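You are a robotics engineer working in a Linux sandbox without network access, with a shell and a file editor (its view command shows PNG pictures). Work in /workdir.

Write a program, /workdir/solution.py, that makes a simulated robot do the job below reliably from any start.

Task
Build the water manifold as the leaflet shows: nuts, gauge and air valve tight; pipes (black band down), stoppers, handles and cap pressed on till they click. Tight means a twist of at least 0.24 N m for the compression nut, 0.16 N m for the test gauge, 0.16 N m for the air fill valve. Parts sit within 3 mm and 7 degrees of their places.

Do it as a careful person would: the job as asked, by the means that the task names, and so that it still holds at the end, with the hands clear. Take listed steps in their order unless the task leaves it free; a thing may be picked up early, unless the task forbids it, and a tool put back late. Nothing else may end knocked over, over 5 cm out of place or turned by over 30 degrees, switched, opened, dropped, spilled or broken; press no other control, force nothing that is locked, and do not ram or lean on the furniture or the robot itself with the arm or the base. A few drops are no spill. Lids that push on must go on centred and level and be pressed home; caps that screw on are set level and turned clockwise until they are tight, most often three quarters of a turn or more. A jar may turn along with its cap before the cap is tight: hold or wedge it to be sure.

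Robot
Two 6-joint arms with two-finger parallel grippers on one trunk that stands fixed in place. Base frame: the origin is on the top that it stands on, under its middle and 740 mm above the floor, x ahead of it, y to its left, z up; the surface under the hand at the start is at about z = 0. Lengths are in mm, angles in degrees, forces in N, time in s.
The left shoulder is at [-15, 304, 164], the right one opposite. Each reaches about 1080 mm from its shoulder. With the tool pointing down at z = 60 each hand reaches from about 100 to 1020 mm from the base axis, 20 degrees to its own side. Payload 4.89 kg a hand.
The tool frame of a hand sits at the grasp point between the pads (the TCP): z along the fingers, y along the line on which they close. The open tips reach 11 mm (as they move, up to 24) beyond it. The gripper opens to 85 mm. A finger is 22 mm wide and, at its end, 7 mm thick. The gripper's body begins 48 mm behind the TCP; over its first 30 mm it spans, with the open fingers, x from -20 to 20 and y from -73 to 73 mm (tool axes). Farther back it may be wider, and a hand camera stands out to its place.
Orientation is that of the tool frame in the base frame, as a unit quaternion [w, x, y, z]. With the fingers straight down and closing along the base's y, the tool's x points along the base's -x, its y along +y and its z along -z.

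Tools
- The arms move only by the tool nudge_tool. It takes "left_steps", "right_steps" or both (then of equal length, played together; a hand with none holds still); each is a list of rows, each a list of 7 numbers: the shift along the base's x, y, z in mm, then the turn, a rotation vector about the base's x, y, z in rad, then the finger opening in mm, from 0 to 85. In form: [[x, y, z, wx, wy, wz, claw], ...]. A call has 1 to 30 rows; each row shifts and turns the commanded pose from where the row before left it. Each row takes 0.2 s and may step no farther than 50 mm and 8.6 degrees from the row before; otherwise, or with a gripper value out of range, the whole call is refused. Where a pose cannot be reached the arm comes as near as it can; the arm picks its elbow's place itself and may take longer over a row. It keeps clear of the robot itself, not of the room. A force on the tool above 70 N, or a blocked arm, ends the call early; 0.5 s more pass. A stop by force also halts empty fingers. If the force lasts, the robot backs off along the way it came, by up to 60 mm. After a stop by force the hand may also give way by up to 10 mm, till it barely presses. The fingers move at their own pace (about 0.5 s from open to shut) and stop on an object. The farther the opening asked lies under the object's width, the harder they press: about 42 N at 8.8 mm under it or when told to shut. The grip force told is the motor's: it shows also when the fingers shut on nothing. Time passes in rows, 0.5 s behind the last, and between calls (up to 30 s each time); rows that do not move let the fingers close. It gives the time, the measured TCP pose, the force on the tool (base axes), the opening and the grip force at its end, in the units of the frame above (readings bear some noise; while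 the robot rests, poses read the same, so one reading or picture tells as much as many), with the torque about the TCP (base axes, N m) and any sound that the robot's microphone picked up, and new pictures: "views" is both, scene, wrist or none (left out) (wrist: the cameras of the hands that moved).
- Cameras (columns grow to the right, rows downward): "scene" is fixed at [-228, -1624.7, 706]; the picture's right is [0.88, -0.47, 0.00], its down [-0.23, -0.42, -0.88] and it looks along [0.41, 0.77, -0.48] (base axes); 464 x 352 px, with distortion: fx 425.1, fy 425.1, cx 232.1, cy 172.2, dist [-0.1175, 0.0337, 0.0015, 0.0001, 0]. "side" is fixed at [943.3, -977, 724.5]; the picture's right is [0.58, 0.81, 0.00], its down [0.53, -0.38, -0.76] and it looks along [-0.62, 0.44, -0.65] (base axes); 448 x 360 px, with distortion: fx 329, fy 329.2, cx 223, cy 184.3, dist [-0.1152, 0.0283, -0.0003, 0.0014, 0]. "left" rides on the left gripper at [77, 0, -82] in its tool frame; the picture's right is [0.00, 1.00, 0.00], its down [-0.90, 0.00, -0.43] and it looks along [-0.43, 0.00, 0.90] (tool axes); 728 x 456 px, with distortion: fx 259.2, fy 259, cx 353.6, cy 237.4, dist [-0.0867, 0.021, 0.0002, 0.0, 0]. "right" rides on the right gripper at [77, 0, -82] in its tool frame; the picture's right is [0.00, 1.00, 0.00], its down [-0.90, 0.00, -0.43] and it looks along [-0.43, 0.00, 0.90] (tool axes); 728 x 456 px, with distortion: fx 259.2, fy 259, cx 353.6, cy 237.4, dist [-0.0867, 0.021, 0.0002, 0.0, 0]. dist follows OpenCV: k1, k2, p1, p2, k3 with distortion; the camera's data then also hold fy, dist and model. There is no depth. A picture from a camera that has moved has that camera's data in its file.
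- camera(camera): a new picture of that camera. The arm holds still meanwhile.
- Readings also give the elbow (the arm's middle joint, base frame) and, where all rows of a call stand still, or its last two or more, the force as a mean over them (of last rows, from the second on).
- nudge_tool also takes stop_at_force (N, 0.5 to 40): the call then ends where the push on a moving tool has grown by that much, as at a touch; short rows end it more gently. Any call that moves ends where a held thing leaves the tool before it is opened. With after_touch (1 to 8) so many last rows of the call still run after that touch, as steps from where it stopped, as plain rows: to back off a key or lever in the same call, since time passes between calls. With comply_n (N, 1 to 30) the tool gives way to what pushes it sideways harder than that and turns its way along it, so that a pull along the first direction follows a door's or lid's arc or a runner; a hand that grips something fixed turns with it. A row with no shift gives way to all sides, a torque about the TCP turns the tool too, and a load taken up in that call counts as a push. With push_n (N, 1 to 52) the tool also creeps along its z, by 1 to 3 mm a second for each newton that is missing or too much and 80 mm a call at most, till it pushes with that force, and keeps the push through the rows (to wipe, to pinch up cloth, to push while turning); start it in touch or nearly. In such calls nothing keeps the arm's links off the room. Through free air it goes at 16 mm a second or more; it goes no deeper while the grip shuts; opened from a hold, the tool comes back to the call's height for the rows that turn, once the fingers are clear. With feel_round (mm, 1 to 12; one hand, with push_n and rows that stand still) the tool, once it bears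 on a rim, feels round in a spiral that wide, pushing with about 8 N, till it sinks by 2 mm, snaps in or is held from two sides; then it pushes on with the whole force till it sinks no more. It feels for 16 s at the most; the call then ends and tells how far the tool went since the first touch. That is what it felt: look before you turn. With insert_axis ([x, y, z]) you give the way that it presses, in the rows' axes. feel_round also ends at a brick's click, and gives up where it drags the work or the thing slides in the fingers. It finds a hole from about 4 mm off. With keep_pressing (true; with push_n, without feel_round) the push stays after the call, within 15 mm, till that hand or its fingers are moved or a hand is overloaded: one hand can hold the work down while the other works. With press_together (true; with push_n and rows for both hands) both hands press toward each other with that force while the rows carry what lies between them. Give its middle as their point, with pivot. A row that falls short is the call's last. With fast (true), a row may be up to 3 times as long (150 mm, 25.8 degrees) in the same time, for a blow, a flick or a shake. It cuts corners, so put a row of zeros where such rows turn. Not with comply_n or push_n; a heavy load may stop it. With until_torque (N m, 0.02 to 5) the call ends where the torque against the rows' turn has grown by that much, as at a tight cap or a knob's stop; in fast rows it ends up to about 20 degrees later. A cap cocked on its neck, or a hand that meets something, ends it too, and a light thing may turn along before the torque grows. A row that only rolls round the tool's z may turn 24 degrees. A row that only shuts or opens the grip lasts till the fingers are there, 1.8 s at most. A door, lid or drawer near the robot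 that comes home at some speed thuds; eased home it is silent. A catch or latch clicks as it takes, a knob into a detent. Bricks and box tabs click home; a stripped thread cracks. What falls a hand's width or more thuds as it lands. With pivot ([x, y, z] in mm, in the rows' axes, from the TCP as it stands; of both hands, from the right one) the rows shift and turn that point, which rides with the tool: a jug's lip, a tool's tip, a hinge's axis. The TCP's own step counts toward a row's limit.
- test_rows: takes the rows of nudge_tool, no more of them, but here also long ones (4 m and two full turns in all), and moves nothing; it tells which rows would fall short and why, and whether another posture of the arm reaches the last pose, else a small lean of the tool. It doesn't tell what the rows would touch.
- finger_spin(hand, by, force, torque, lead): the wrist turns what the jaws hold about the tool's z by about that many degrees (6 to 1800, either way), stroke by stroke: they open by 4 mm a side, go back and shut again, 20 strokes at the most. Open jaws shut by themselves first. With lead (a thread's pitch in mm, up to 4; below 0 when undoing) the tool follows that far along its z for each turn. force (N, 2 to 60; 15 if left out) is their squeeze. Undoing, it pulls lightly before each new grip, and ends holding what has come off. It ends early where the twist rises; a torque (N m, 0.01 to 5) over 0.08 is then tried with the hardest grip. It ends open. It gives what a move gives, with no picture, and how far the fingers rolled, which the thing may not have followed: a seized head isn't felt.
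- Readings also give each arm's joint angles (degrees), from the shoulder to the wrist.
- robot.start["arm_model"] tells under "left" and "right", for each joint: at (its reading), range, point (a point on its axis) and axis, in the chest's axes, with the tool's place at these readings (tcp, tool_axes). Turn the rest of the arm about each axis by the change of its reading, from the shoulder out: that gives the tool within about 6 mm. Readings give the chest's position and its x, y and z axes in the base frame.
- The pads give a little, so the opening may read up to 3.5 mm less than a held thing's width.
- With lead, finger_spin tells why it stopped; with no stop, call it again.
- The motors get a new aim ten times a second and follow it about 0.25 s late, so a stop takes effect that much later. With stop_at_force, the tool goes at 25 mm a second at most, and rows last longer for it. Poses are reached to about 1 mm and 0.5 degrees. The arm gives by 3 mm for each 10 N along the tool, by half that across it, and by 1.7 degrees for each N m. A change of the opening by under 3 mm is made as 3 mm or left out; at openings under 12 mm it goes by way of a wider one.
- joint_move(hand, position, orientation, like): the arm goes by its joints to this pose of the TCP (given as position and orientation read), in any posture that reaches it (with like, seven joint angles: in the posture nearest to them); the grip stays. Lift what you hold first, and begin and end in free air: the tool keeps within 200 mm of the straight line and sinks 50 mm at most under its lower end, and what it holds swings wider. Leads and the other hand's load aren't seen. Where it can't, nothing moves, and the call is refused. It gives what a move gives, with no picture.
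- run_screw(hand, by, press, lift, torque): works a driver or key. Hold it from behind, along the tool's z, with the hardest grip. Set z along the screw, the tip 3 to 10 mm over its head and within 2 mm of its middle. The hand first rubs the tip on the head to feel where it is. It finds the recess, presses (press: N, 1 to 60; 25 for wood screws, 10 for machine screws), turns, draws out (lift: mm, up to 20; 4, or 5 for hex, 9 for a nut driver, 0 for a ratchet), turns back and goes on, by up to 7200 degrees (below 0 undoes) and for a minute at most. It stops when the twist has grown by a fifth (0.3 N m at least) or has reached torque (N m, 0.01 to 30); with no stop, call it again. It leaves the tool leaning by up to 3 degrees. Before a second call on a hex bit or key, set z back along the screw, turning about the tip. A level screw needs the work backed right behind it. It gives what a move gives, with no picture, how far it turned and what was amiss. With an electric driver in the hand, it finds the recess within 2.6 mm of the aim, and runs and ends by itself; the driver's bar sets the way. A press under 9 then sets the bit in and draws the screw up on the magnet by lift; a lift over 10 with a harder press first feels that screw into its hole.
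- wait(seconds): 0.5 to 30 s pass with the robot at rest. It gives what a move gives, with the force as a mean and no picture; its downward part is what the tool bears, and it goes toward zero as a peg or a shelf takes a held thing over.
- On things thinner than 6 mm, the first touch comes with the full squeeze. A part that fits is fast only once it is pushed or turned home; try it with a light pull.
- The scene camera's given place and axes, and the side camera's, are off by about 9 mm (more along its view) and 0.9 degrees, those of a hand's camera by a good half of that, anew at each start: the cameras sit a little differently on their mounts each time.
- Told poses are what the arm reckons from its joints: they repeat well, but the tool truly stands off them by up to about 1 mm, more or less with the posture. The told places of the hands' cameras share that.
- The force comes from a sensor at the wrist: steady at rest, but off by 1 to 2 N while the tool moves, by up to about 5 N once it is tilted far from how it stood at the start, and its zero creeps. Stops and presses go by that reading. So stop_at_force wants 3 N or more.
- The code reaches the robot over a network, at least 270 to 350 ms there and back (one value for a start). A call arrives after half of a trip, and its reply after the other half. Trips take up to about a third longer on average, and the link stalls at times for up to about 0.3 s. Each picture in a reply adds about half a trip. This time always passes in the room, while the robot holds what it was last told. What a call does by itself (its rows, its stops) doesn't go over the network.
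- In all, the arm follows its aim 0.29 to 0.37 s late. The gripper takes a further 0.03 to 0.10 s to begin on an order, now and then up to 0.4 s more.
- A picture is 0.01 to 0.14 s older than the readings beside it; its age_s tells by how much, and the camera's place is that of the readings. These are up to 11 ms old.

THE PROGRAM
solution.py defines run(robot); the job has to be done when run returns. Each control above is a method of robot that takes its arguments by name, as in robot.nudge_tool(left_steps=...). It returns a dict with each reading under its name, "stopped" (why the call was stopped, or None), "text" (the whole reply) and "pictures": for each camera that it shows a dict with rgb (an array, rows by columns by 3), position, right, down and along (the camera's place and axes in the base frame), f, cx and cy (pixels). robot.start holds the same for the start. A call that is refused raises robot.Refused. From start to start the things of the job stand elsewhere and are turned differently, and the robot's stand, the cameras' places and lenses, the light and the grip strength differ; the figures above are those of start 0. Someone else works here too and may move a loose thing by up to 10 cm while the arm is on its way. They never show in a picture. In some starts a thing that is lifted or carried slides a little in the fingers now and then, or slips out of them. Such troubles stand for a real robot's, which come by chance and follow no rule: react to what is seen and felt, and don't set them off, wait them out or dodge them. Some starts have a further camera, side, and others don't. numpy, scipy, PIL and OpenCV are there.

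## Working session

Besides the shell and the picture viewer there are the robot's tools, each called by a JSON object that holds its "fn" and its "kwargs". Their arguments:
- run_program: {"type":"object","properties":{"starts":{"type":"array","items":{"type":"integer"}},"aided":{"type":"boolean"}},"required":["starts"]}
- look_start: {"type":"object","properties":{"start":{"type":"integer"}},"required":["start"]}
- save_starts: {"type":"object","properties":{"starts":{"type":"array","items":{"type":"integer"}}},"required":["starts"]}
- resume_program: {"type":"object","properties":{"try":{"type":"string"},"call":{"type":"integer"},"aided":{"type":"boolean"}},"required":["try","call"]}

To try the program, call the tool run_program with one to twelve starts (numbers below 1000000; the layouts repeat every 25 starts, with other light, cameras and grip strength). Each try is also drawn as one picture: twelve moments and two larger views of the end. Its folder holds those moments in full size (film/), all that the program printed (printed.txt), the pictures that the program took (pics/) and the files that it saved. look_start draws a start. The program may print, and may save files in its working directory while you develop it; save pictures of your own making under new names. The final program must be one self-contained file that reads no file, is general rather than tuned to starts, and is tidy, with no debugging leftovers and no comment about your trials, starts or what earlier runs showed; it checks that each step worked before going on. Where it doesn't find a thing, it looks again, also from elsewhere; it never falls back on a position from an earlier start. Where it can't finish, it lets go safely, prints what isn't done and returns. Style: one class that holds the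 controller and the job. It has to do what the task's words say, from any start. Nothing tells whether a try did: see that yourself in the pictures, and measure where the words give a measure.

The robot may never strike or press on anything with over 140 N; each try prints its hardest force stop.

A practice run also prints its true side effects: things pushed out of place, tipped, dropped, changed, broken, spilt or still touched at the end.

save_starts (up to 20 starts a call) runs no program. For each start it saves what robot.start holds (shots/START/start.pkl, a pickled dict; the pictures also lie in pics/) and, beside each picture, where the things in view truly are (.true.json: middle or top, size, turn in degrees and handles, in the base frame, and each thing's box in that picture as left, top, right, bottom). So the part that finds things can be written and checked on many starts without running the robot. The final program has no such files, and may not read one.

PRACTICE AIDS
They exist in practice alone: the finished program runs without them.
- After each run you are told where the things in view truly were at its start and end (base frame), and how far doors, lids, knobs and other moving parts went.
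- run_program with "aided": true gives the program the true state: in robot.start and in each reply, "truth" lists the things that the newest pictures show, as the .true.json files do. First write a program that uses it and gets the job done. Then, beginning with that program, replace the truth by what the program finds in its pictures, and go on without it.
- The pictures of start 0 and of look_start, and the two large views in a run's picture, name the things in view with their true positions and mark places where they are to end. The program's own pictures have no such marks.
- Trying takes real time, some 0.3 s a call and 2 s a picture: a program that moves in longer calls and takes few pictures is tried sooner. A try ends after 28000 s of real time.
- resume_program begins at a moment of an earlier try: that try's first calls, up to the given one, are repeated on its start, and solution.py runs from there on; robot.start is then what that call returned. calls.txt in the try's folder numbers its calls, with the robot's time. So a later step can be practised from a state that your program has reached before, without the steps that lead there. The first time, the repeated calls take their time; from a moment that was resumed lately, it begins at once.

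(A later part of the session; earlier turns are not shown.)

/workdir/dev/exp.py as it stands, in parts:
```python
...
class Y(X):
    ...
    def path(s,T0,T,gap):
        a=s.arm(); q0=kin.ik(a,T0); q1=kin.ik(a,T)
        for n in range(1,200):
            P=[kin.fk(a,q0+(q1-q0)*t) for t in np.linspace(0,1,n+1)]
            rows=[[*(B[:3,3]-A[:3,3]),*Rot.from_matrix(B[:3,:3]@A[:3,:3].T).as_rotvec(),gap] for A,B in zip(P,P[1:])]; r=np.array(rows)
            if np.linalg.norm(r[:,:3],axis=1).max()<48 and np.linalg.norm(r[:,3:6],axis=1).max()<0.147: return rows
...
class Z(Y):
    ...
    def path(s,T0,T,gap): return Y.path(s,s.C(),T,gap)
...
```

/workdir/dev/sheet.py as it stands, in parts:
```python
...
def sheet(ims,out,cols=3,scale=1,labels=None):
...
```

```bash
cd /workdir/dev; cat geo.py vis.py parts.py dims.py kin.py
```

```text
import numpy as np, cv2, pickle
from scipy.spatial.transform import Rotation as Rot
from scipy.optimize import least_squares
class Cam:
    def __init__(s,p,corr=np.zeros(6)):
        s.p=p; s.rgb=p['rgb']; R=np.array([p['right'],p['down'],p['along']]).T
        u,_,vt=np.linalg.svd(R); s.R0=u@vt; s.t0=np.array(p['position'],float)
        s.K=np.array([[p['f'],0,p['cx']],[0,p['fy'],p['cy']],[0,0,1]]); s.D=np.array(p['dist'],float); s.set(corr)
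    def set(s,c):
        s.R=s.R0@Rot.from_rotvec(c[3:6]).as_matrix(); s.t=s.t0+s.R0@c[:3]; return s
    def proj(s,X):
        c=(np.asarray(X,float)-s.t)@s.R; x=c[...,0]/c[...,2]; y=c[...,1]/c[...,2]; r2=x*x+y*y; k1,k2,p1,p2,k3=s.D
        g=1+r2*(k1+r2*(k2+r2*k3))
        return np.stack([s.K[0,0]*(x*g+2*p1*x*y+p2*(r2+2*x*x))+s.K[0,2],s.K[1,1]*(y*g+p1*(r2+2*y*y)+2*p2*x*y)+s.K[1,2]],-1)
    def rays(s,uv):
        n=cv2.undistortPointsIter(np.asarray(uv,float).reshape(-1,1,2),s.K,s.D,None,None,(3,30,1e-9)).reshape(-1,2)
        d=np.c_[n,np.ones(len(n))]@s.R.T; return d/np.linalg.norm(d,axis=1,keepdims=True)
    def on(s,uv,z):
        d=s.rays(uv); return s.t+d*((z-s.t[2])/d[:,2])[:,None]
    def ortho(s,o,ex,ey,w,h):
        i,j=np.meshgrid(np.arange(w),np.arange(h)); X=np.array(o)+i[...,None]*np.array(ex)+j[...,None]*np.array(ey)
        uv=s.proj(X).astype(np.float32); return cv2.remap(s.rgb,uv[...,0],uv[...,1],cv2.INTER_CUBIC)
def tri(cams,uvs):
    A=np.zeros((3,3)); b=np.zeros(3)
    for c,uv in zip(cams,uvs):
        d=c.rays([uv])[0]; M=np.eye(3)-np.outer(d,d); A+=M; b+=M@c.t
    return np.linalg.solve(A,b)
import numpy as np, cv2, pickle
from types import SimpleNamespace as NS
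from scipy.spatial import ConvexHull
from scipy.spatial.transform import Rotation as Rot
from geo import Cam
def circle(r,n=32,x=0,y=0,a0=0):
    a=a0+np.arange(n)*2*np.pi/n; return np.c_[x+r*np.cos(a),y+r*np.sin(a)]
def rect(x0,x1,y0,y1): return np.array([[x0,y0],[x1,y0],[x1,y1],[x0,y1]],float)
def layers(*ls): return np.vstack([np.c_[o,np.full(len(o),z)] for o,z in ls])
def prism(o,z0,z1): return layers((o,z0),(o,z1))
def cyl(r,z0,z1,x=0,y=0,n=32): return prism(circle(r,n,x,y),z0,z1)
def box(x0,x1,y0,y1,z0,z1): return prism(rect(x0,x1,y0,y1),z0,z1)
def cbox(x0,x1,y0,y1,z0,z1,c):
    return np.vstack([box(x0,x1,y0+c,y1-c,z0+c,z1-c),box(x0+c,x1-c,y0,y1,z0+c,z1-c),box(x0+c,x1-c,y0+c,y1-c,z0,z1)])
def shape(solids):
    E=[];planes=[]
    for k,v in enumerate(solids):
        h=ConvexHull(v); eq=h.equations; planes.append(np.unique(np.round(eq,5),axis=0))
        for f,(tri,nb) in enumerate(zip(h.simplices,h.neighbors)):
            for i,g in enumerate(nb):
                c=eq[f,:3]@eq[g,:3]
                if g>f and c<0.9999: a,b=np.delete(tri,i); E.append([*v[a],*v[b],*eq[f,:3],*eq[g,:3],c<0.93,k])
    E=np.array(E); return NS(solids=solids,planes=planes,a=E[:,:3],b=E[:,3:6],n1=E[:,6:9],n2=E[:,9:12],sharp=E[:,12]>0,owner=E[:,13].astype(int))
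def hidden(m,P,eye):
    d=eye-P; out=np.zeros(len(P),bool)
    for pl in m.planes:
        s=P@pl[:,:3].T+pl[:,3]+0.05; v=d@pl[:,:3].T; v[abs(v)<1e-9]=1e-9; t=-s/v
        out|=np.where(v<0,t,0).max(1).clip(0)<np.where(v>0,t,1).min(1)
    return out
def outline(m,eye,step):
    f1=np.sum(m.n1*(eye-m.a),1)>0; f2=np.sum(m.n2*(eye-m.a),1)>0
    k=np.flatnonzero((f1^f2)|(m.sharp&f1)); L=np.linalg.norm(m.b[k]-m.a[k],axis=1); cum=np.cumsum(L)
    s=np.arange(step/2,cum[-1],step); i=np.searchsorted(cum,s); e=k[i]; T=(m.b[e]-m.a[e])/L[i,None]
    P=m.b[e]-T*(cum[i]-s)[:,None]; ok=~hidden(m,P,eye); return P[ok],T[ok],m.owner[e][ok]
def pose(p,yaw=0,R=None):
    M=np.eye(4); M[:3,:3]=Rot.from_euler('z',yaw,degrees=True).as_matrix()@(np.eye(3) if R is None else R); M[:3,3]=p; return M
def ap(M,P): return P@M[:3,:3].T+M[:3,3]
def edges(c,uv,nrm,w):
    if not hasattr(c,'img'): c.img=cv2.GaussianBlur(np.log(c.rgb.astype(np.float32)+25),(0,0),0.6)
    o=np.arange(-w-1,w+1.01,0.5); tan=nrm[:,::-1]*[1,-1]; prof=0
    for a in (-1,0,1):
        q=(uv[:,None]+nrm[:,None]*o[None,:,None]+a*tan[:,None]).astype(np.float32)
        prof=prof+cv2.remap(c.img,q[...,0],q[...,1],cv2.INTER_LINEAR)/3
    g=np.linalg.norm(prof[:,2:]-prof[:,:-2],axis=2); o=o[1:-1]
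    peak=(g[:,1:-1]>=g[:,2:])&(g[:,1:-1]>g[:,:-2])
    sc=np.where(peak,np.sqrt(g[:,1:-1])*np.exp(-0.5*(o[1:-1]/(0.7*w))**2),0); j=sc.argmax(1)+1; i=np.arange(len(j))
    a,b,d=g[i,j-1],g[i,j],g[i,j+1]
    return o[j]+0.25*(a-d)/np.minimum(a-2*b+d,-1e-6)*(sc.max(1)>0),np.clip((b-0.04)/0.16,0,1)*(sc.max(1)>0)
def fit(cams,m,place,x,sig,widths=(6,4,2.5,1.5,1.5),step=2.,mask=None):
    """place(x,k) sets camera k and returns the model's pose"""
    x=np.array(x,float); x0=x.copy(); sig=np.array(sig,float)
    for w in widths:
        obs=[]
        for k,c in enumerate(cams):
            M=place(x,k); P,T,own=outline(m,ap(np.linalg.inv(M),c.t),step); X=ap(M,P)
            uv=c.proj(X); t=c.proj(ap(M,P+0.1*T))-uv; t/=np.linalg.norm(t,axis=1,keepdims=True)+1e-9; n=t[:,::-1]*[1,-1]
            ok=(uv[:,0]>8)&(uv[:,0]<720)&(uv[:,1]>8)&(uv[:,1]<(mask or 275))&((X-c.t)@c.R[:,2]>20)
            if ok.sum()==0: obs.append(None); continue
            d,wt=edges(c,uv[ok],n[ok],w); obs.append((P[ok],n[ok],uv[ok]+n[ok]*d[:,None],wt,own[ok]))
        def res(x): return np.concatenate([np.sum((cams[k].proj(ap(M,o[0]))-o[2])*o[1],1) for k,o in enumerate(obs) if o for M in [place(x,k)]])
        wt=np.concatenate([o[3] for o in obs if o]); r=res(x)
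        J=np.array([(res(x+e)-r)/1e-2 for e in np.eye(len(x))*1e-2]).T; dx=np.zeros(len(x))
        for _ in range(5):
            W=wt/(1+((r+J@dx)/(0.3*w))**2)
            dx=-np.linalg.solve(J.T@(J*W[:,None])+np.diag(1/sig**2),J.T@(W*r)+(x-x0)/sig**2)
        x+=dx
    r=res(x); return x,np.mean(wt*(abs(r)<0.7)),obs
def draw(c,m,M,scale=3,pad=12,step=0.7):
    P,T,own=outline(m,ap(np.linalg.inv(M),c.t),step); uv=c.proj(ap(M,P))
    lo=np.clip(uv.min(0)-pad,0,[700,430]).astype(int); hi=np.clip(uv.max(0)+pad,0,[728,456]).astype(int)
    im=cv2.resize(c.rgb[lo[1]:hi[1],lo[0]:hi[0],::-1],None,fx=scale,fy=scale,interpolation=cv2.INTER_CUBIC)
    for p in ((uv-lo+.5)*scale-.5): cv2.circle(im,(int(round(p[0])),int(round(p[1]))),0 if scale<5 else 1,(255,255,0),-1)
    return im
from vis import *
def manifold():
    S=[box(-170,170,-57.5,57.5,0,18.2),cbox(-152,152,-3.5,28.5,18.2,51,3)]
    for x in (-65,0,65):
        S+=[cyl(11.5,51,68,x,12.5),layers((circle(5.25,32,x,12.5),68),(circle(5.25,32,x,12.5),82),(circle(3.7,32,x,12.5),84)),cbox(x-12,x+12,-43.4,-3.5,18.2,45.2,2.8),
            layers((rect(x-4.75,x+4.75,-34.85,-30.15),45.2),(rect(x-4.75,x+4.75,-34.85,-30.15),56.7),(rect(x-4.75,x+4.75,-33.65,-31.35),58.2))]
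    S+=[cyl(6.35,51,63,-130,12.5),cyl(6.35,51,62,135,12.5)]
    for x in (-100,100): S+=[box(x-6,x+6,-5,30,18.2,52.7),box(x-6,x+6,-19.3,44.3,18.2,20)]
    return shape(S)
def ex(poly): return np.array([[x,y,z] for x,z in poly for y in (-7,7)],float)
SH=dict(manifold=manifold(),ring=shape([cyl(10.7,0,9.4),cyl(8.9,9.4,9.5)]),nut=shape([cyl(16.7,0,21.7),cyl(8.9,21.7,21.8)]),cap=shape([cyl(7.5,0,14.2)]),
 gauge=shape([cyl(12.5,0,21.5),cyl(25.4,21.5,37.5),cyl(25.9,37.5,43.3),cyl(23.1,43.3,43.4)]),pipe=shape([cyl(7.5,0,90),cyl(5.7,90,90.1)]),
 stopper=shape([layers((circle(3.5),0),(circle(5),1.5),(circle(5),14)),cyl(10.1,14,27)]),
 handle=shape([ex([(-5.5,0),(5.5,0),(5.5,15.2),(-5.5,15.2)])]+[ex([(s*5.5,0),(s*12,0),(s*21,5),(s*21,19.3),(s*5.5,15.2)]) for s in(-1,1)]),
 valve=shape([prism(circle(13.3,6,a0=np.pi/6),0,16.8),layers((circle(10),16.8),(circle(3.1),20)),cyl(3.1,20,41.3)]))
LIE=Rot.from_euler('x',90,degrees=True).as_matrix()
def tip(g): return np.sqrt(57.15**2-(g/2-6.5)**2)-32.5
from vis import *
def refine(cams,build,par,place,x,sig,widths=(4,3,2,1.5,1.5,1.2),step=2,psig=1.5,fixed=(),mask=None):
    keys=[k for k in par if k not in fixed]; p=np.array([par[k] for k in keys],float); n=len(x)
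    z=np.r_[x,p]; z0=z.copy(); sig=np.r_[sig,np.full(len(p),psig)]
    def solids(z): return build(NS(**{**par,**dict(zip(keys,z[n:]))}))
    for w in widths:
        S=solids(z); m=shape(S); V=np.vstack(S); off=np.cumsum([0]+[len(s) for s in S])
        ia=np.array([off[o]+np.argmin(np.linalg.norm(S[o]-a,axis=1)) for a,o in zip(m.a,m.owner)]); ib=np.array([off[o]+np.argmin(np.linalg.norm(S[o]-a,axis=1)) for a,o in zip(m.b,m.owner)])
        obs=[]
        for k,c in enumerate(cams):
            M=place(z[:n],k); eye=ap(np.linalg.inv(M),c.t)
            f1=np.sum(m.n1*(eye-m.a),1)>0; f2=np.sum(m.n2*(eye-m.a),1)>0
            kk=np.flatnonzero((f1^f2)|(m.sharp&f1)); L=np.linalg.norm(m.b[kk]-m.a[kk],axis=1); cum=np.cumsum(L)
            s=np.arange(step/2,cum[-1],step); i=np.searchsorted(cum,s); e=kk[i]; T=(m.b[e]-m.a[e])/L[i,None]; u=(cum[i]-s)/L[i]
            P=m.b[e]-T*(cum[i]-s)[:,None]; X=ap(M,P); uv=c.proj(X)
            t=c.proj(ap(M,P+0.1*T))-uv; t/=np.linalg.norm(t,axis=1,keepdims=True)+1e-9; nn=t[:,::-1]*[1,-1]
            ok=~hidden(m,P,eye)&(uv[:,0]>8)&(uv[:,0]<720)&(uv[:,1]>8)&(uv[:,1]<(mask or 275))&((X-c.t)@c.R[:,2]>20)
            if hasattr(c,'block'): ok&=~c.block(X,uv)
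            if not ok.any(): continue
            d,wt=edges(c,uv[ok],nn[ok],w); obs.append((k,ia[e][ok],ib[e][ok],u[ok,None],nn[ok],uv[ok]+nn[ok]*d[:,None],wt))
        def res(z):
            V=np.vstack(solids(z)); return np.concatenate([np.sum((cams[k].proj(ap(M,V[a]*u+V[b]*(1-u)))-q)*nn,1) for k,a,b,u,nn,q,_ in obs for M in [place(z[:n],k)]])
        wt=np.concatenate([o[-1] for o in obs]); r=res(z); J=np.array([(res(z+e)-r)/1e-2 for e in np.eye(len(z))*1e-2]).T; dx=np.zeros(len(z))
        for _ in range(6):
            W=wt/(1+((r+J@dx)/(0.3*w))**2); dx=-np.linalg.solve(J.T@(J*W[:,None])+np.diag(1/sig**2),J.T@(W*r)+(z-z0)/sig**2)
        z+=dx
    r=res(z); print({k:round(float(v),2) for k,v in zip(keys,z[n:])},'q',round(float(np.mean(wt*(abs(r)<0.7))),2))
    return z[:n],shape(solids(z))
import numpy as np
from scipy.spatial.transform import Rotation as Rot
UP=np.array([0,0,1.])
def pose(p,R=None):
    M=np.eye(4); M[:3,3]=p
    if R is not None: M[:3,:3]=R
    return M
def arm_model(start,hand):
    m=start['arm_model'][hand]; P=np.array(m['point'])+start['chest position']; A=np.array(m['axis'])
    side=np.sign(-P[0,1]); lat=A[1]*side
    perp=lambda d: np.linalg.norm(d-lat*(d@lat))
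    return dict(base=P[0],side=side,upper=perp(P[3]-P[1]),fore=perp(P[4]-P[3]),offset=(P[5]-P[0])@lat,
        wrist=(P[6]-P[5])@A[5]*-side,hand=(np.array(m['tcp'])+start['chest position']-P[5])@np.array(m['tool_axes'])[2])
LOW=np.radians([-165,-90,12,-60,15,-170]); HIGH=np.radians([165,107,160,225,165,170])
def ik(a,T):
    S=np.array([1,a['side'],1]); z=T[:3,2]*S; x=T[:3,0]*S; W=(T[:3,3]-a['base'])*S-a['hand']*z
    r=np.hypot(*W[:2])
    if r<=a['offset']: return None
    pan=np.arctan2(W[1],W[0])-np.arcsin(a['offset']/r); rad=np.array([np.cos(pan),np.sin(pan),0]); lat=np.cross(UP,rad)
    link=np.cross(z,lat); link/=np.linalg.norm(link); E=W-a['wrist']*link; u,v=E@rad,E[2]
    c=(u*u+v*v-a['upper']**2-a['fore']**2)/(2*a['upper']*a['fore'])
    if abs(c)>1: return None
    el=np.arccos(c); lift=np.arctan2(u,v)-np.arctan2(a['fore']*np.sin(el),a['upper']+a['fore']*c)
    return np.array([pan,lift,el,lift+el+np.arctan2(link[2],link@rad),np.arccos(z@lat),np.arctan2(np.cross(-link,x)@z,-link@x)])
def fk(a,q):
    rad=np.array([np.cos(q[0]),np.sin(q[0]),0]); lat=np.cross(UP,rad); way=lambda t: rad*np.sin(t)+UP*np.cos(t)
    link=way(q[1]+q[2]-q[3]+np.pi/2); z=lat*np.cos(q[4])+np.cross(lat,link)*np.sin(q[4]); x=-link*np.cos(q[5])-np.cross(z,link)*np.sin(q[5])
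    E=a['upper']*way(q[1]); F=E+a['fore']*way(q[1]+q[2]); W=F+lat*a['offset']+link*a['wrist']
    S=np.array([1,a['side'],1]); x=x*S; z=z*S
    return pose(a['base']+W*S+a['hand']*z,np.array([x,np.cross(z,x),z]).T)
if __name__=='__main__':
    import pickle
    for n in (0,1,5):
        s=pickle.load(open(f'/workdir/shots/{n}/start.pkl','rb'))
        for h in('left','right'):
            a=arm_model(s,h); o=s[h+'_orientation']; T=pose(s[h+'_position'],Rot.from_quat([*o[1:],o[0]]).as_matrix()); q=ik(a,T)
            print({k:np.round(v,1) for k,v in a.items()},np.round(np.degrees(q),1),s[h+'_joint angles'],abs(fk(a,q)-T).max())
    for sh in pickle.load(open('/workdir/runs/006_start1/shots.pkl','rb'))[-12:]:
        s2=sh[2]
        for h in('left','right'):
            a=arm_model(s,h); o=s2[h+'_orientation']; T=pose(s2[h+'_position'],Rot.from_quat([*o[1:],o[0]]).as_matrix()); q=ik(a,T)
            print(h,np.round(np.degrees(q),1),s2[h+'_joint angles'],abs(fk(a,q)-T).max())
```

```bash
cd /workdir/dev; cat rob.py exp.py
```

```text
import numpy as np, pickle, time, re
from scipy.spatial.transform import Rotation as Rot
def quat(q): return Rot.from_quat([q[1],q[2],q[3],q[0]]).as_matrix()
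def down(yaw,tilt=0): return Rot.from_euler('z',yaw,degrees=True).as_matrix()@np.diag([-1.,1,-1])@Rot.from_euler('y',tilt,degrees=True).as_matrix()
STD=re.compile(r'^(clock|left_|right_|chest|left joints|right joints)')
class Rob:
    def __init__(s,robot,h='right'):
        s.robot=robot; s.r=robot.start; s.h=h; s.gap={k:min(85,s.r[k+'_finger_gap']) for k in('left','right')}; s.shots=[]; s.n=0
        for k in s.gap:
            if s.r[k+'_gripper_force']>5: s.gap[k]=0
    def pos(s): return np.array(s.r[s.h+'_position'])
    def rot(s): return quat(s.r[s.h+'_orientation'])
    def call(s,name,tag='',**kw):
        t=time.time(); r=getattr(s.robot,name)(**kw); s.r=r; h=s.h; s.n+=1
        extra=' | '.join(l for l in r['text'].split('\n') if not STD.match(l))
        print(s.n,tag,r['clock'],r[h+'_position'],'F',r[h+'_contact_force'],'T',r[h+'_torque'],'g',r[h+'_finger_gap'],r[h+'_gripper_force'],f'({time.time()-t:.1f}s)',extra[:500],flush=True)
        return r
    def rows(s,rows,tag='',**kw):
        rows=[[float(x) for x in r] for r in rows]; s.gap[s.h]=rows[-1][6]
        return s.call('nudge_tool',tag,**{s.h+'_steps':rows},**kw)
    def by(s,d,w=(0,0,0),gap=None,step=45,hold=0,tag='',**kw):
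        gap=s.gap[s.h] if gap is None else gap; d=np.array(d,float); w=np.array(w,float)
        n=int(max(np.linalg.norm(d)/step,np.degrees(np.linalg.norm(w))/8.4))+1
        rows=[[*d/n,*w/n,gap]]*n+[[0]*6+[gap]]*hold
        for k in range(0,len(rows),30): r=s.rows(rows[k:k+30],tag,**kw)
        return r
    def go(s,p,R=None,**kw):
        w=np.zeros(3) if R is None else Rot.from_matrix(R@s.rot().T).as_rotvec()
        return s.by(np.array(p)-s.pos(),w,**kw)
    def grip(s,g,**kw): return s.rows([[0]*6+[g]],'grip',**kw)
    def shot(s,h=None):
        h=h or s.h; r=s.robot.camera(camera=h); s.n+=1; s.shots.append((h,r['pictures'][h],{k:v for k,v in s.r.items() if k!='pictures'}))
        s.truth=r.get('truth'); pickle.dump(s.shots,open('shots.pkl','wb'))
    def tell(s,word):
        for t in s.truth or []:
            if word in t['name']: print('   truth',t['name'],t['centre'],t['yaw'],t['tilt'])
    def view(s,target,yaw,tilt,dist):
        R=down(yaw,tilt); cam=np.array(target)-R@np.array([-0.43,0,0.9])*dist
        s.go(cam-R@np.array([77,0,-82.]),R); s.shot()
from rob import *; from parts import *; import os,sheet
inv=np.linalg.inv
def Rz(a): return Rot.from_euler('z',a,degrees=True).as_matrix()
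class X(Rob):
    corr=np.zeros(6)
    def T(s): return pose(s.pos(),0,s.rot())
    def cam(s): s.shot(); return Cam(s.shots[-1][1],s.corr)
    def goT(s,T,up=0,**kw): return s.go(T[:3,3]+[0,0,up],T[:3,:3],**kw)
    def calib(s):
        cams=[]
        for t,yaw,tilt,d in (([278,-40,40],0,20,240),([278,60,40],0,0,200),([278,10,40],85,0,230),([278,-20,40],160,-5,200)):
            s.view(t,yaw,tilt,d); cams.append(Cam(s.shots[-1][1]))
        def place(x,k): cams[k].set(np.r_[x[3:6],np.radians(x[6:9])]); return pose([x[0],x[1],0],x[2])
        x,q,_=fit(cams,SH['manifold'],place,np.r_[278,10,-90,np.zeros(6)],[5,5,2,4,4,4,.5,.5,.5],widths=(14,12,10,8,6,4,3,2,1.5,1.5),step=5)
        s.corr=np.r_[x[3:6],np.radians(x[6:9])]; s.M=pose([x[0],x[1],0],x[2]); print('calib',np.round(x,2),q); pickle.dump((s.corr,s.M),open(f'/workdir/tmp/cal{s.start}.pkl','wb'))
    def locate(s,kind,P,c=None,widths=(6,4,3,2,1.5,1.2)):
        c=c or s.cam(); place=lambda x,k: pose([P[0,3]+x[0],P[1,3]+x[1],P[2,3]],x[2],P[:3,:3])
        x,q,_=fit([c],SH[kind],place,[0,0,0],[4,4,10],widths=widths,step=0.8 if kind!='manifold' else 4,mask=300); Q=place(x,0)
        print('   locate',kind,np.round(x,2),round(q,2)); cv2.imwrite(f'loc{s.n}_{kind}.png',draw(c,SH[kind],Q,4)); return Q
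    def pick(s,kind,P,G,gap,look=55,sq=0):
        """G: function giving the tool pose from the part pose"""
        T=G(P); s.go([*s.pos()[:2],max(s.pos()[2],200)]) if s.pos()[2]<190 else 0
        s.go([*T[:2,3],200],T[:3,:3],gap=gap); s.goT(T,look); P=s.locate(kind,P); T=G(P); s.goT(T); s.grip(sq)
        H=inv(s.T())@P; H[1,3]=0; print('   held',np.round(H[:3,3],1)); return H
    def carry(s,H,goal,R,up=4,off=(0,0,0),z=200):
        p=np.array(goal)+off-R@H[:3,3]; s.go([*s.pos()[:2],z]); s.go([*p[:2],max(z,p[2]+up)],R); s.go(p+[0,0,up],R); return p
    def fine(s,p,R):
        for _ in range(3):
            if np.linalg.norm((s.pos()-p)[:2])<0.45: break
            s.go([*p[:2],s.pos()[2]],R)
    def feel(s,n,w=3,**kw): return s.rows([[0]*6+[s.gap[s.h]]],'feel',push_n=n,feel_round=w,**kw)
    def at(s,x,y,z): return ap(s.M,np.array([x,y,z],float))
    def pipe(s,name,x,off=(0,0,0)):
        P=pose([*{'white':(477,171),'red':(471,221),'blue':(466,271)}[name],8])
        H=s.pick('pipe',P,lambda P:pose(P[:3,3]+[0,0,44],0,down(0)),35,look=80)
        s.carry(H,s.at(x,12.5,84),down(0),off=off,z=215); s.shot(); s.feel(50); s.shot(); s.tell(name+' pex'); s.grip(30); s.by([0,0,90])
    def ring(s,p,x):
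        H=s.pick('ring',pose([*p,0]),lambda P:pose(P[:3,3]+[0,0,26],0,down(90)),34,sq=14)
        p=s.carry(H,s.at(x,12.5,158),down(90),z=215); s.fine(p,down(90)); s.shot(); s.go([*p[:2],115],step=4,stop_at_force=4,tag='ring down'); s.grip(32); s.shot(); s.tell('ring'); s.by([0,0,90])
    def nut(s,p,x):
        H=s.pick('nut',pose([*p,0]),lambda P:pose(P[:3,3]+[0,0,33],0,down(90)),48)
        p=s.carry(H,s.at(x,12.5,158),down(90),z=225); s.fine(p,down(90)); s.shot(); s.go([*p[:2],113],step=4,stop_at_force=4,tag='nut down'); s.grip(42); s.shot(); s.tell('nut'); s.by([0,0,90])
    def push(s,p,yaw):
        s.go(np.array(p)+[0,0,24.3+25],down(yaw),gap=0); s.go(np.array(p)+[0,0,24.3+3],down(yaw)); s.rows([[0]*7]*8,'push',push_n=52); s.shot(); s.by([0,0,50])
def lying(x,y,yaw,h,mid): return pose([x,y,h],yaw,LIE)@pose([0,0,-mid])
def leaning(P,at,lean,side,x0,depth,g):
    """tool pose leaning towards the part's top; side=1: camera above at the pick"""
    up=P[:3,2]; z=-np.cos(np.radians(lean))*np.array([0,0,1.])-np.sin(np.radians(lean))*up
    y=np.cross([0,0,1.],up)*side; R=np.array([np.cross(y,z),y,z]).T
    low=np.sign(-R[2,0]) or 1
    return pose(ap(P,np.array(at,float))-R@[low*x0,0,tip(g)-depth],0,R)
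import kin
def tool(at,az,lean,side,grip):
    """hand leaning towards azimuth az; side=1: camera above; grip: tool-frame point put at 'at'"""
    u=np.array([np.cos(np.radians(az)),np.sin(np.radians(az)),0]); l=np.radians(lean); z=-np.cos(l)*kin.UP-np.sin(l)*u; x=side*(np.sin(l)*kin.UP-np.cos(l)*u)
    R=np.array([x,np.cross(z,x),z]).T; return pose(np.array(at)-R@grip,0,R)
class Y(X):
    def arm(s): return kin.arm_model(s.robot.start,s.h) if 'arm_model' in s.robot.start else None
    def ok(s,T):
        q=kin.ik(s.arm(),T); return q is not None and (q>kin.LOW).all() and (q<kin.HIGH).all()
    def path(s,T0,T,gap):
        a=s.arm(); q0=kin.ik(a,T0); q1=kin.ik(a,T)
        for n in range(1,200):
            P=[kin.fk(a,q0+(q1-q0)*t) for t in np.linspace(0,1,n+1)]
            rows=[[*(B[:3,3]-A[:3,3]),*Rot.from_matrix(B[:3,:3]@A[:3,:3].T).as_rotvec(),gap] for A,B in zip(P,P[1:])]; r=np.array(rows)
            if np.linalg.norm(r[:,:3],axis=1).max()<48 and np.linalg.norm(r[:,3:6],axis=1).max()<0.147: return rows
    def travel(s,T,z=None,gap=None):
        gap=s.gap[s.h] if gap is None else gap
        if z and s.pos()[2]<z-5: s.go([*s.pos()[:2],z])
        A=T.copy(); A[2,3]=max(z or 0,T[2,3]); rows=s.path(s.T(),A,gap)
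        for k in range(0,len(rows),30): s.rows(rows[k:k+30],'travel')
        if A[2,3]>T[2,3]: s.goT(T)
    def take(s,kind,P,G,gap,look=55,sq=0,z=210):
        T=G(P); assert s.ok(T),np.degrees(kin.ik(s.arm(),T)); A=T.copy(); A[2,3]+=look; s.travel(A,z,gap); P=s.locate(kind,P); T=G(P); s.goT(T); s.grip(sq)
        H=inv(s.T())@P; H[1,3]=0; print('   held',np.round(H[:3,3],1)); s.shot(); return H
    def bring(s,H,P,up=4,z=230):
        T=P@inv(H); assert s.ok(T),np.degrees(kin.ik(s.arm(),T)); A=T.copy(); A[2,3]+=up; s.travel(A,z); s.fine(T[:3,3],T[:3,:3]); s.shot(); return T
    def facing(s,H,at,az):
        """upright pose of the held part with the hand's x pointing towards az"""
        x=H[0,:3]; return pose(at,az-np.degrees(np.arctan2(x[1],x[0])))
    def pipe(s,name,x):
        P=pose([*{'white':(477,171),'red':(471,221),'blue':(466,271)}[name],8])
        H=s.take('pipe',P,lambda P:pose(P[:3,3]+[0,0,44],0,down(96)),35,look=80)
        s.bring(H,s.facing(H,s.at(x,12.5,84),-90),z=215); s.feel(50); s.tell(name+' pex'); s.grip(30); s.by([0,0,90])
    def drop(s,kind,p,x):
        h,g,sq={'ring':(26,34,14),'nut':(33,48,0)}[kind]
        H=s.take(kind,pose([*p,0]),lambda P:pose(P[:3,3]+[0,0,h],0,down(90)),g,sq=sq)
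        T=s.bring(H,s.facing(H,s.at(x,12.5,158),-90),z=225); s.go([*T[:2,3],113],step=4,stop_at_force=4,tag='down'); s.shot(); s.grip(g-4); s.shot(); s.tell(kind); s.by([0,0,90])
    def strokes(s,C,az0,sweep,lean,side,grip,count,gap,sq,word,tq=0.3,pitch=1.5,rate=8.4):
        C=np.array(C,float); grip=np.array(grip,float); T=tool(C,az0,lean,side,grip); A=T.copy(); A[:3,3]-=T[:3,2]*50
        s.travel(A,230,gap); s.goT(T,step=5,stop_at_force=6); s.shot(); s.tell(word)
        for i in range(count):
            s.grip(sq); n=int(np.ceil(sweep/rate)); R0=s.rot()
            r=s.rows([[0,0,0,0,0,-np.radians(sweep)/n,sq]]*n,'turn',pivot=list(map(float,s.rot()@grip)),until_torque=tq)
            w=Rot.from_matrix(R0@s.rot().T).as_rotvec(); print('   turned',round(np.degrees(w[2]),1)); s.shot(); s.tell(word)
            if r['stopped']: return True
            C[2]-=pitch*sweep/360; T=tool(C,az0,lean,side,grip)
            s.grip(gap); s.by(C-(s.pos()+s.rot()@grip),Rot.from_matrix(T[:3,:3]@s.rot().T).as_rotvec(),pivot=list(map(float,s.rot()@grip)))
    def tell(s,word):
        for t in s.truth or []:
            if (word in t['name'] and (t['centre'][2]>30 or word!='nut')) or 'manifold' in t['name']: print('   truth',t['name'],t['centre'],t['yaw'],t['tilt'])
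class Z(Y):
    """tracks the commanded pose"""
    cmd=None
    def C(s):
        if s.cmd is None: s.cmd={}
        if s.h not in s.cmd: s.cmd[s.h]=s.T()
        return s.cmd[s.h]
    def rows(s,rows,tag='',**kw):
        C=s.C().copy(); pv=C[:3,:3].T@np.array(kw.get('pivot',[0,0,0]),float)
        r=Y.rows(s,rows,tag,**kw)
        for w in rows:
            p=ap(C,pv)+w[:3]; C[:3,:3]=Rot.from_rotvec(w[3:6]).as_matrix()@C[:3,:3]; C[:3,3]=p-C[:3,:3]@pv
        if r['stopped'] or 'push_n' in kw or 'out of reach' in r['text']: C=s.T()
        else: print('   err',np.round(s.pos()-C[:3,3],1),np.round(np.degrees(Rot.from_matrix(s.rot()@C[:3,:3].T).as_rotvec()),2))
        s.cmd[s.h]=C; return r
    def go(s,p,R=None,**kw):
        C=s.C(); return s.by(np.array(p)-C[:3,3],np.zeros(3) if R is None else Rot.from_matrix(R@C[:3,:3].T).as_rotvec(),**kw)
    def path(s,T0,T,gap): return Y.path(s,s.C(),T,gap)
    def fine(s,p,R): pass
    def strokes(s,C,az0,sweep,lean,side,grip,count,gap,sq,word,tq=0.3,pitch=1.5,rate=8.4):
        C=np.array(C,float); grip=np.array(grip,float); T=tool(C,az0,lean,side,grip); A=T.copy(); A[:3,3]-=T[:3,2]*50
        s.travel(A,230,gap); s.goT(T,step=5,stop_at_force=6); s.shot(); s.tell(word); s.grip(sq); n=int(np.ceil(sweep/rate))
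        for i in range(count):
            R0=s.rot(); pv=lambda:list(map(float,s.C()[:3,:3]@grip))
            r=s.rows([[0,0,-pitch*sweep/360/n,0,0,-np.radians(sweep)/n,sq]]*n,'turn',pivot=pv(),until_torque=tq)
            print('   turned',round(np.degrees(Rot.from_matrix(R0@s.rot().T).as_rotvec()[2]),1))
            if i%6==0 or r['stopped']: s.shot(); s.tell(word)
            if r['stopped']: break
            s.rows([[0]*6+[gap]]+[[0,0,0,0,0,np.radians(sweep)/n,gap]]*n+[[0]*6+[gap],[0]*6+[sq]],'back',pivot=pv())
        s.grip(gap); s.go(tool(C-[0,0,pitch*sweep/360*i],az0,lean,side,grip)[:3,3],T[:3,:3]); s.grip(0)
        for i in range(8):
            r=s.rows([[0,0,0,0,0,-0.012,0]]*3,'more',pivot=pv())
        s.shot(); s.tell(word); s.grip(gap)
```

```bash
cd /workdir; cat sheet.py dev/lg.sh tmp/layout.py; python3 -c "
import pickle,numpy as np
t=pickle.load(open('tmp/truth1.pkl','rb'))
for x in t: print(x)
s=pickle.load(open('shots/1/start.pkl','rb')); print(s.keys()); print(s['text'][:2500])
for n in (0,1,5,9,12,18):
    S=pickle.load(open(f'runs/006_start{n}/shots.pkl','rb')); print(n,len(S))
    if n==1:
        for h,p,r in S: print(h,np.round(p['position']),np.round(p['along'],2),r[h+'_position'])
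"; ls shots/1 shots/1/pics
```

```text
import sys,cv2,numpy as np,os
def sheet(ims,out,cols=3,scale=1,labels=None):
    ims=[cv2.resize(i,None,fx=scale,fy=scale,interpolation=cv2.INTER_CUBIC if scale>1 else cv2.INTER_AREA) for i in ims]
    h=max(i.shape[0] for i in ims); w=max(i.shape[1] for i in ims); rows=(len(ims)+cols-1)//cols
    S=np.zeros((h*rows,w*cols,3),np.uint8)
    for j,i in enumerate(ims):
        i=np.ascontiguousarray(i)
        if labels is not None: cv2.putText(i,str(labels[j]),(4,16),0,0.55,(0,255,255),2)
        S[j//cols*h:j//cols*h+i.shape[0],j%cols*w:j%cols*w+i.shape[1]]=i
    cv2.imwrite(out,S)
if __name__=='__main__':
    out,cols,scale=sys.argv[1],int(sys.argv[2]),float(sys.argv[3]); fs=sys.argv[4:]; crop=None
    if ',' in fs[0]: crop=list(map(int,fs[0].split(','))); fs=fs[1:]
    ims=[cv2.imread(f) for f in fs]
    if crop: ims=[i[crop[1]:crop[3],crop[0]:crop[2]] for i in ims]
    sheet(ims,out,cols,scale,[os.path.basename(f)[:-4] for f in fs])
#!/bin/bash
# compact log view: lg.sh file from [to]
awk -v a=$2 -v b=${3:-9999} '/^[0-9]+ /{n=$1} n>=a&&n<=b' $1 | sed -E 's/ \([0-9.]+s\)//; s/head pan, tilt: \[[^]]*\]( \| )?//; s/stops so far: [0-9]+, the hardest at [0-9]+ N( \| )?//; s/; the commanded pose.*//; s/the right tool went since the first touch/went/; s/the left tool went since the first touch/went/; s/ \((right|left) hand\)//; s/, /,/g; s/\.0\b//g; s/truth water manifold/M/; s/truth compression //' | cut -c1-${W:-230}
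import json,glob,cv2,numpy as np
S=np.zeros((5*330,5*420,3),np.uint8)+40
for s in range(25):
    seen={}
    for f in glob.glob(f'/workdir/shots/{s}/pics/*.true.json'):
        for t in json.load(open(f))['things']:
            seen[(t['name'],tuple(t['centre']))]=t
    im=np.zeros((330,420,3),np.uint8)+(60,90,60); im=im.astype(np.uint8)
    k=0.26
    def P(x,y): return (int(150-y*k),int(290-x*k))
    for y in (420,-420): cv2.circle(im,P(60,y),int(75*k),(120,120,120),-1)
    cv2.circle(im,P(0,0),int(40*k),(120,120,120),1)
    for t in seen.values():
        x,y,z=t['centre']; n=t['name']
        if 'manifold' in n:
            a=np.radians(t['yaw']); u=np.array([np.cos(a),np.sin(a)]); v=np.array([-u[1],u[0]])
            pts=[P(*(np.array([x,y])+i*170*u+j*57*v)) for i,j in((1,1),(1,-1),(-1,-1),(-1,1))]
            cv2.fillPoly(im,[np.array(pts)],(60,140,200)); cv2.circle(im,P(*(np.array([x,y])+150*u)),4,(255,255,255),-1)
        else:
            c={'nut':(0,200,255),'ring':(50,90,200),'stopper':(0,0,0)}.get(n.split()[-1]) or {'red':(0,0,255),'white':(255,255,255),'blue':(255,80,0)}.get(n.split()[0],(255,0,255))
            cv2.circle(im,P(x,y),4,c,-1)
    cv2.putText(im,f'{s} n={len(seen)}',(5,20),0,0.6,(0,255,255),1)
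    S[s//5*330:s//5*330+328,s%5*420:s%5*420+418]=im[:328,:418]
    tl=sorted((t['name'].split()[-1],t['tilt'],t['centre'][2]) for t in seen.values())
    if s==0: ref=set(tl)
    if set(tl)-ref: print(s,set(tl)-ref)
cv2.imwrite('tmp/a.png',S)
{'name': 'water manifold', 'centre': [278.0, 10.0, 42.0], 'size': [340.0, 115.0, 84.0], 'yaw': -90.0, 'tilt': 0, 'foot_top_z': [0.0, 84.0]}
{'name': 'compression ring', 'centre': [486.0, -316.0, 5.0], 'size': [20.0, 20.0, 9.0], 'yaw': -98.0, 'tilt': 0, 'foot_top_z': [0.0, 9.0]}
{'name': 'compression ring', 'centre': [420.0, -244.0, 5.0], 'size': [20.0, 20.0, 9.0], 'yaw': -83.0, 'tilt': 0, 'foot_top_z': [0.0, 9.0]}
{'name': 'compression ring', 'centre': [459.0, -243.0, 5.0], 'size': [20.0, 20.0, 9.0], 'yaw': 112.0, 'tilt': 0, 'foot_top_z': [0.0, 9.0]}
{'name': 'red pex pipe', 'centre': [471.0, 221.0, 53.0], 'size': [15.0, 15.0, 90.0], 'yaw': -83.0, 'tilt': 0, 'foot_top_z': [8.0, 98.0], 'box': [136, 29, 208, 72]}
{'name': 'compression nut', 'centre': [130.0, -91.0, 11.0], 'size': [31.0, 31.0, 22.0], 'yaw': -138.0, 'tilt': 0, 'foot_top_z': [0.0, 22.0]}
{'name': 'pipe stopper', 'centre': [160.0, 71.0, 11.0], 'size': [21.0, 21.0, 27.0], 'yaw': 48.0, 'tilt': 90, 'foot_top_z': [0.0, 21.0]}
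{'name': 'red valve handle', 'centre': [436.0, 11.0, 7.0], 'size': [42.0, 14.0, 19.0], 'yaw': -97.0, 'tilt': 90, 'foot_top_z': [0.0, 14.0], 'box': [-19, 9, 49, 44]}
{'name': 'white pex pipe', 'centre': [477.0, 171.0, 53.0], 'size': [15.0, 15.0, 90.0], 'yaw': -83.0, 'tilt': 0, 'foot_top_z': [8.0, 98.0], 'box': [87, 39, 170, 80]}
{'name': 'compression nut', 'centre': [86.0, -153.0, 11.0], 'size': [31.0, 31.0, 22.0], 'yaw': 15.0, 'tilt': 0, 'foot_top_z': [0.0, 22.0]}
{'name': 'pipe stopper', 'centre': [136.0, 276.0, 11.0], 'size': [21.0, 21.0, 27.0], 'yaw': 22.0, 'tilt': 90, 'foot_top_z': [0.0, 21.0]}
{'name': 'white valve handle', 'centre': [128.0, -12.0, 7.0], 'size': [42.0, 14.0, 19.0], 'yaw': 59.0, 'tilt': 90, 'foot_top_z': [0.0, 14.0]}
{'name': 'blue pex pipe', 'centre': [466.0, 271.0, 53.0], 'size': [15.0, 15.0, 90.0], 'yaw': -83.0, 'tilt': 0, 'foot_top_z': [8.0, 98.0], 'box': [186, 20, 245, 65]}
{'name': 'compression nut', 'centre': [227.0, -336.0, 11.0], 'size': [31.0, 31.0, 22.0], 'yaw': -5.0, 'tilt': 0, 'foot_top_z': [0.0, 22.0]}
{'name': 'pipe stopper', 'centre': [454.0, 63.0, 11.0], 'size': [21.0, 21.0, 27.0], 'yaw': 17.0, 'tilt': 90, 'foot_top_z': [0.0, 21.0], 'box': [49, 31, 83, 64]}
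{'name': 'blue valve handle', 'centre': [423.0, -166.0, 7.0], 'size': [42.0, 14.0, 19.0], 'yaw': 127.0, 'tilt': 90, 'foot_top_z': [0.0, 14.0]}
dict_keys(['stopped', 'text', 'clock', 'left_position', 'left_orientation', 'left_contact_force', 'left_torque', 'left_finger_gap', 'left_gripper_force', 'left_joint angles', 'left_elbow', 'right_position', 'right_orientation', 'right_contact_force', 'right_torque', 'right_finger_gap', 'right_gripper_force', 'right_joint angles', 'right_elbow', 'chest position', 'chest axes', 'pictures', 'arm_model'])
clock: 0.0
left_position: [619.9, 414.7, 285.5]
left_orientation: [0.001, -0.001, 1.0, 0.0]
left_contact_force: [0.0, 0.0, 0.0]
left_torque: [0.0, 0.0, 0.0]
left_finger_gap: 85.3
left_gripper_force: 0.1
left_joint angles: [-13.3, 7.5, 0.0, 90.9, 98.5, 90.0, -13.2]
left_elbow: [115.9, 426.0, 585.1]
right_position: [542.1, -143.9, 286.7]
right_orientation: [0.0, 0.0, 1.0, 0.0]
right_contact_force: [0.0, 0.0, 0.0]
right_torque: [0.0, 0.0, 0.0]
right_finger_gap: 85.3
right_gripper_force: 0.1
right_joint angles: [15.8, 6.9, 0.0, 91.4, 98.4, 90.0, 15.9]
right_elbow: [106.8, -399.0, 586.0]
chest position: [0.0, 0.0, 164.1]
chest axes: [[1.0, -0.0002, 0.0], [0.0002, 1.0, 0.0], [0.0, 0.0, 1.0]]
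0 7
1 17
left [317. 301. 494.] [ 0.26  0.   -0.96] [379.1, 300.6, 399.5]
right [ 319. -300.  494.] [ 0.26 -0.   -0.96] [379.9, -299.8, 400.1]
right [ 269. -750.  374.] [ 0.26 -0.   -0.96] [329.7, -749.3, 280.1]
right [ 300. -431.  374.] [ 0.26 -0.   -0.96] [360.2, -430.4, 280.2]
right [ 270. -150.  374.] [ 0.26 -0.   -0.96] [331.0, -149.4, 280.5]
left [268.  59. 374.] [ 0.26 -0.   -0.96] [329.3, 59.3, 280.4]
left [299. 330. 374.] [ 0.26 -0.   -0.96] [360.9, 330.0, 279.6]
left [379. 242. 315.] [ 0.   -0.99 -0.16] [380.1, 130.5, 331.0]
left [379. 242. 315.] [ 0.   -0.99 -0.16] [380.2, 130.7, 331.0]
left [379. 242. 315.] [ 0.   -0.99 -0.16] [380.2, 130.7, 331.0]
left [379. 242. 315.] [ 0.   -0.99 -0.16] [380.2, 130.7, 331.0]
left [379. 242. 315.] [ 0.   -0.99 -0.16] [380.2, 130.7, 331.0]
left [379. 242. 315.] [ 0.   -0.99 -0.16] [380.2, 130.7, 331.0]
left [379. 242. 315.] [ 0.   -0.99 -0.16] [380.2, 130.7, 331.0]
left [379. 242. 315.] [ 0.   -0.99 -0.16] [380.2, 130.7, 331.0]
left [379. 242. 315.] [ 0.   -0.99 -0.16] [380.2, 130.7, 331.0]
left [379. 242. 315.] [ 0.   -0.99 -0.16] [380.2, 130.7, 331.0]
5 7
9 7
12 7
18 7
shots/1:
pics
start.pkl

shots/1/pics:
000_left.json
000_left.png
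000_left.true.json
000_right.json
000_right.png
000_right.true.json
000_scene.json
000_scene.png
000_scene.true.json
000_side.json
000_side.png
000_side.true.json
```

View /workdir/start0/pics/000_side.png

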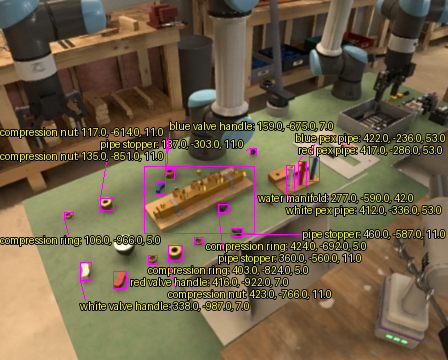

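```bash
cd /workdir; python3 tmp/layout.py; cat > tmp/sv.py <<'E'
import sys,pickle,numpy as np,cv2; sys.path.insert(0,'/workdir'); from sheet import sheet
ims=[]
for n in (0,1):
    S=pickle.load(open(f'runs/006_start{n}/shots.pkl','rb'))[:7]
    ims+=[s[1]['rgb'][...,::-1] for s in S[1:]]
sheet(ims,'tmp/b.png',3,0.85)
E
python3 tmp/sv.py
```

```text
16 {('stopper', 90, 10.0)}
```

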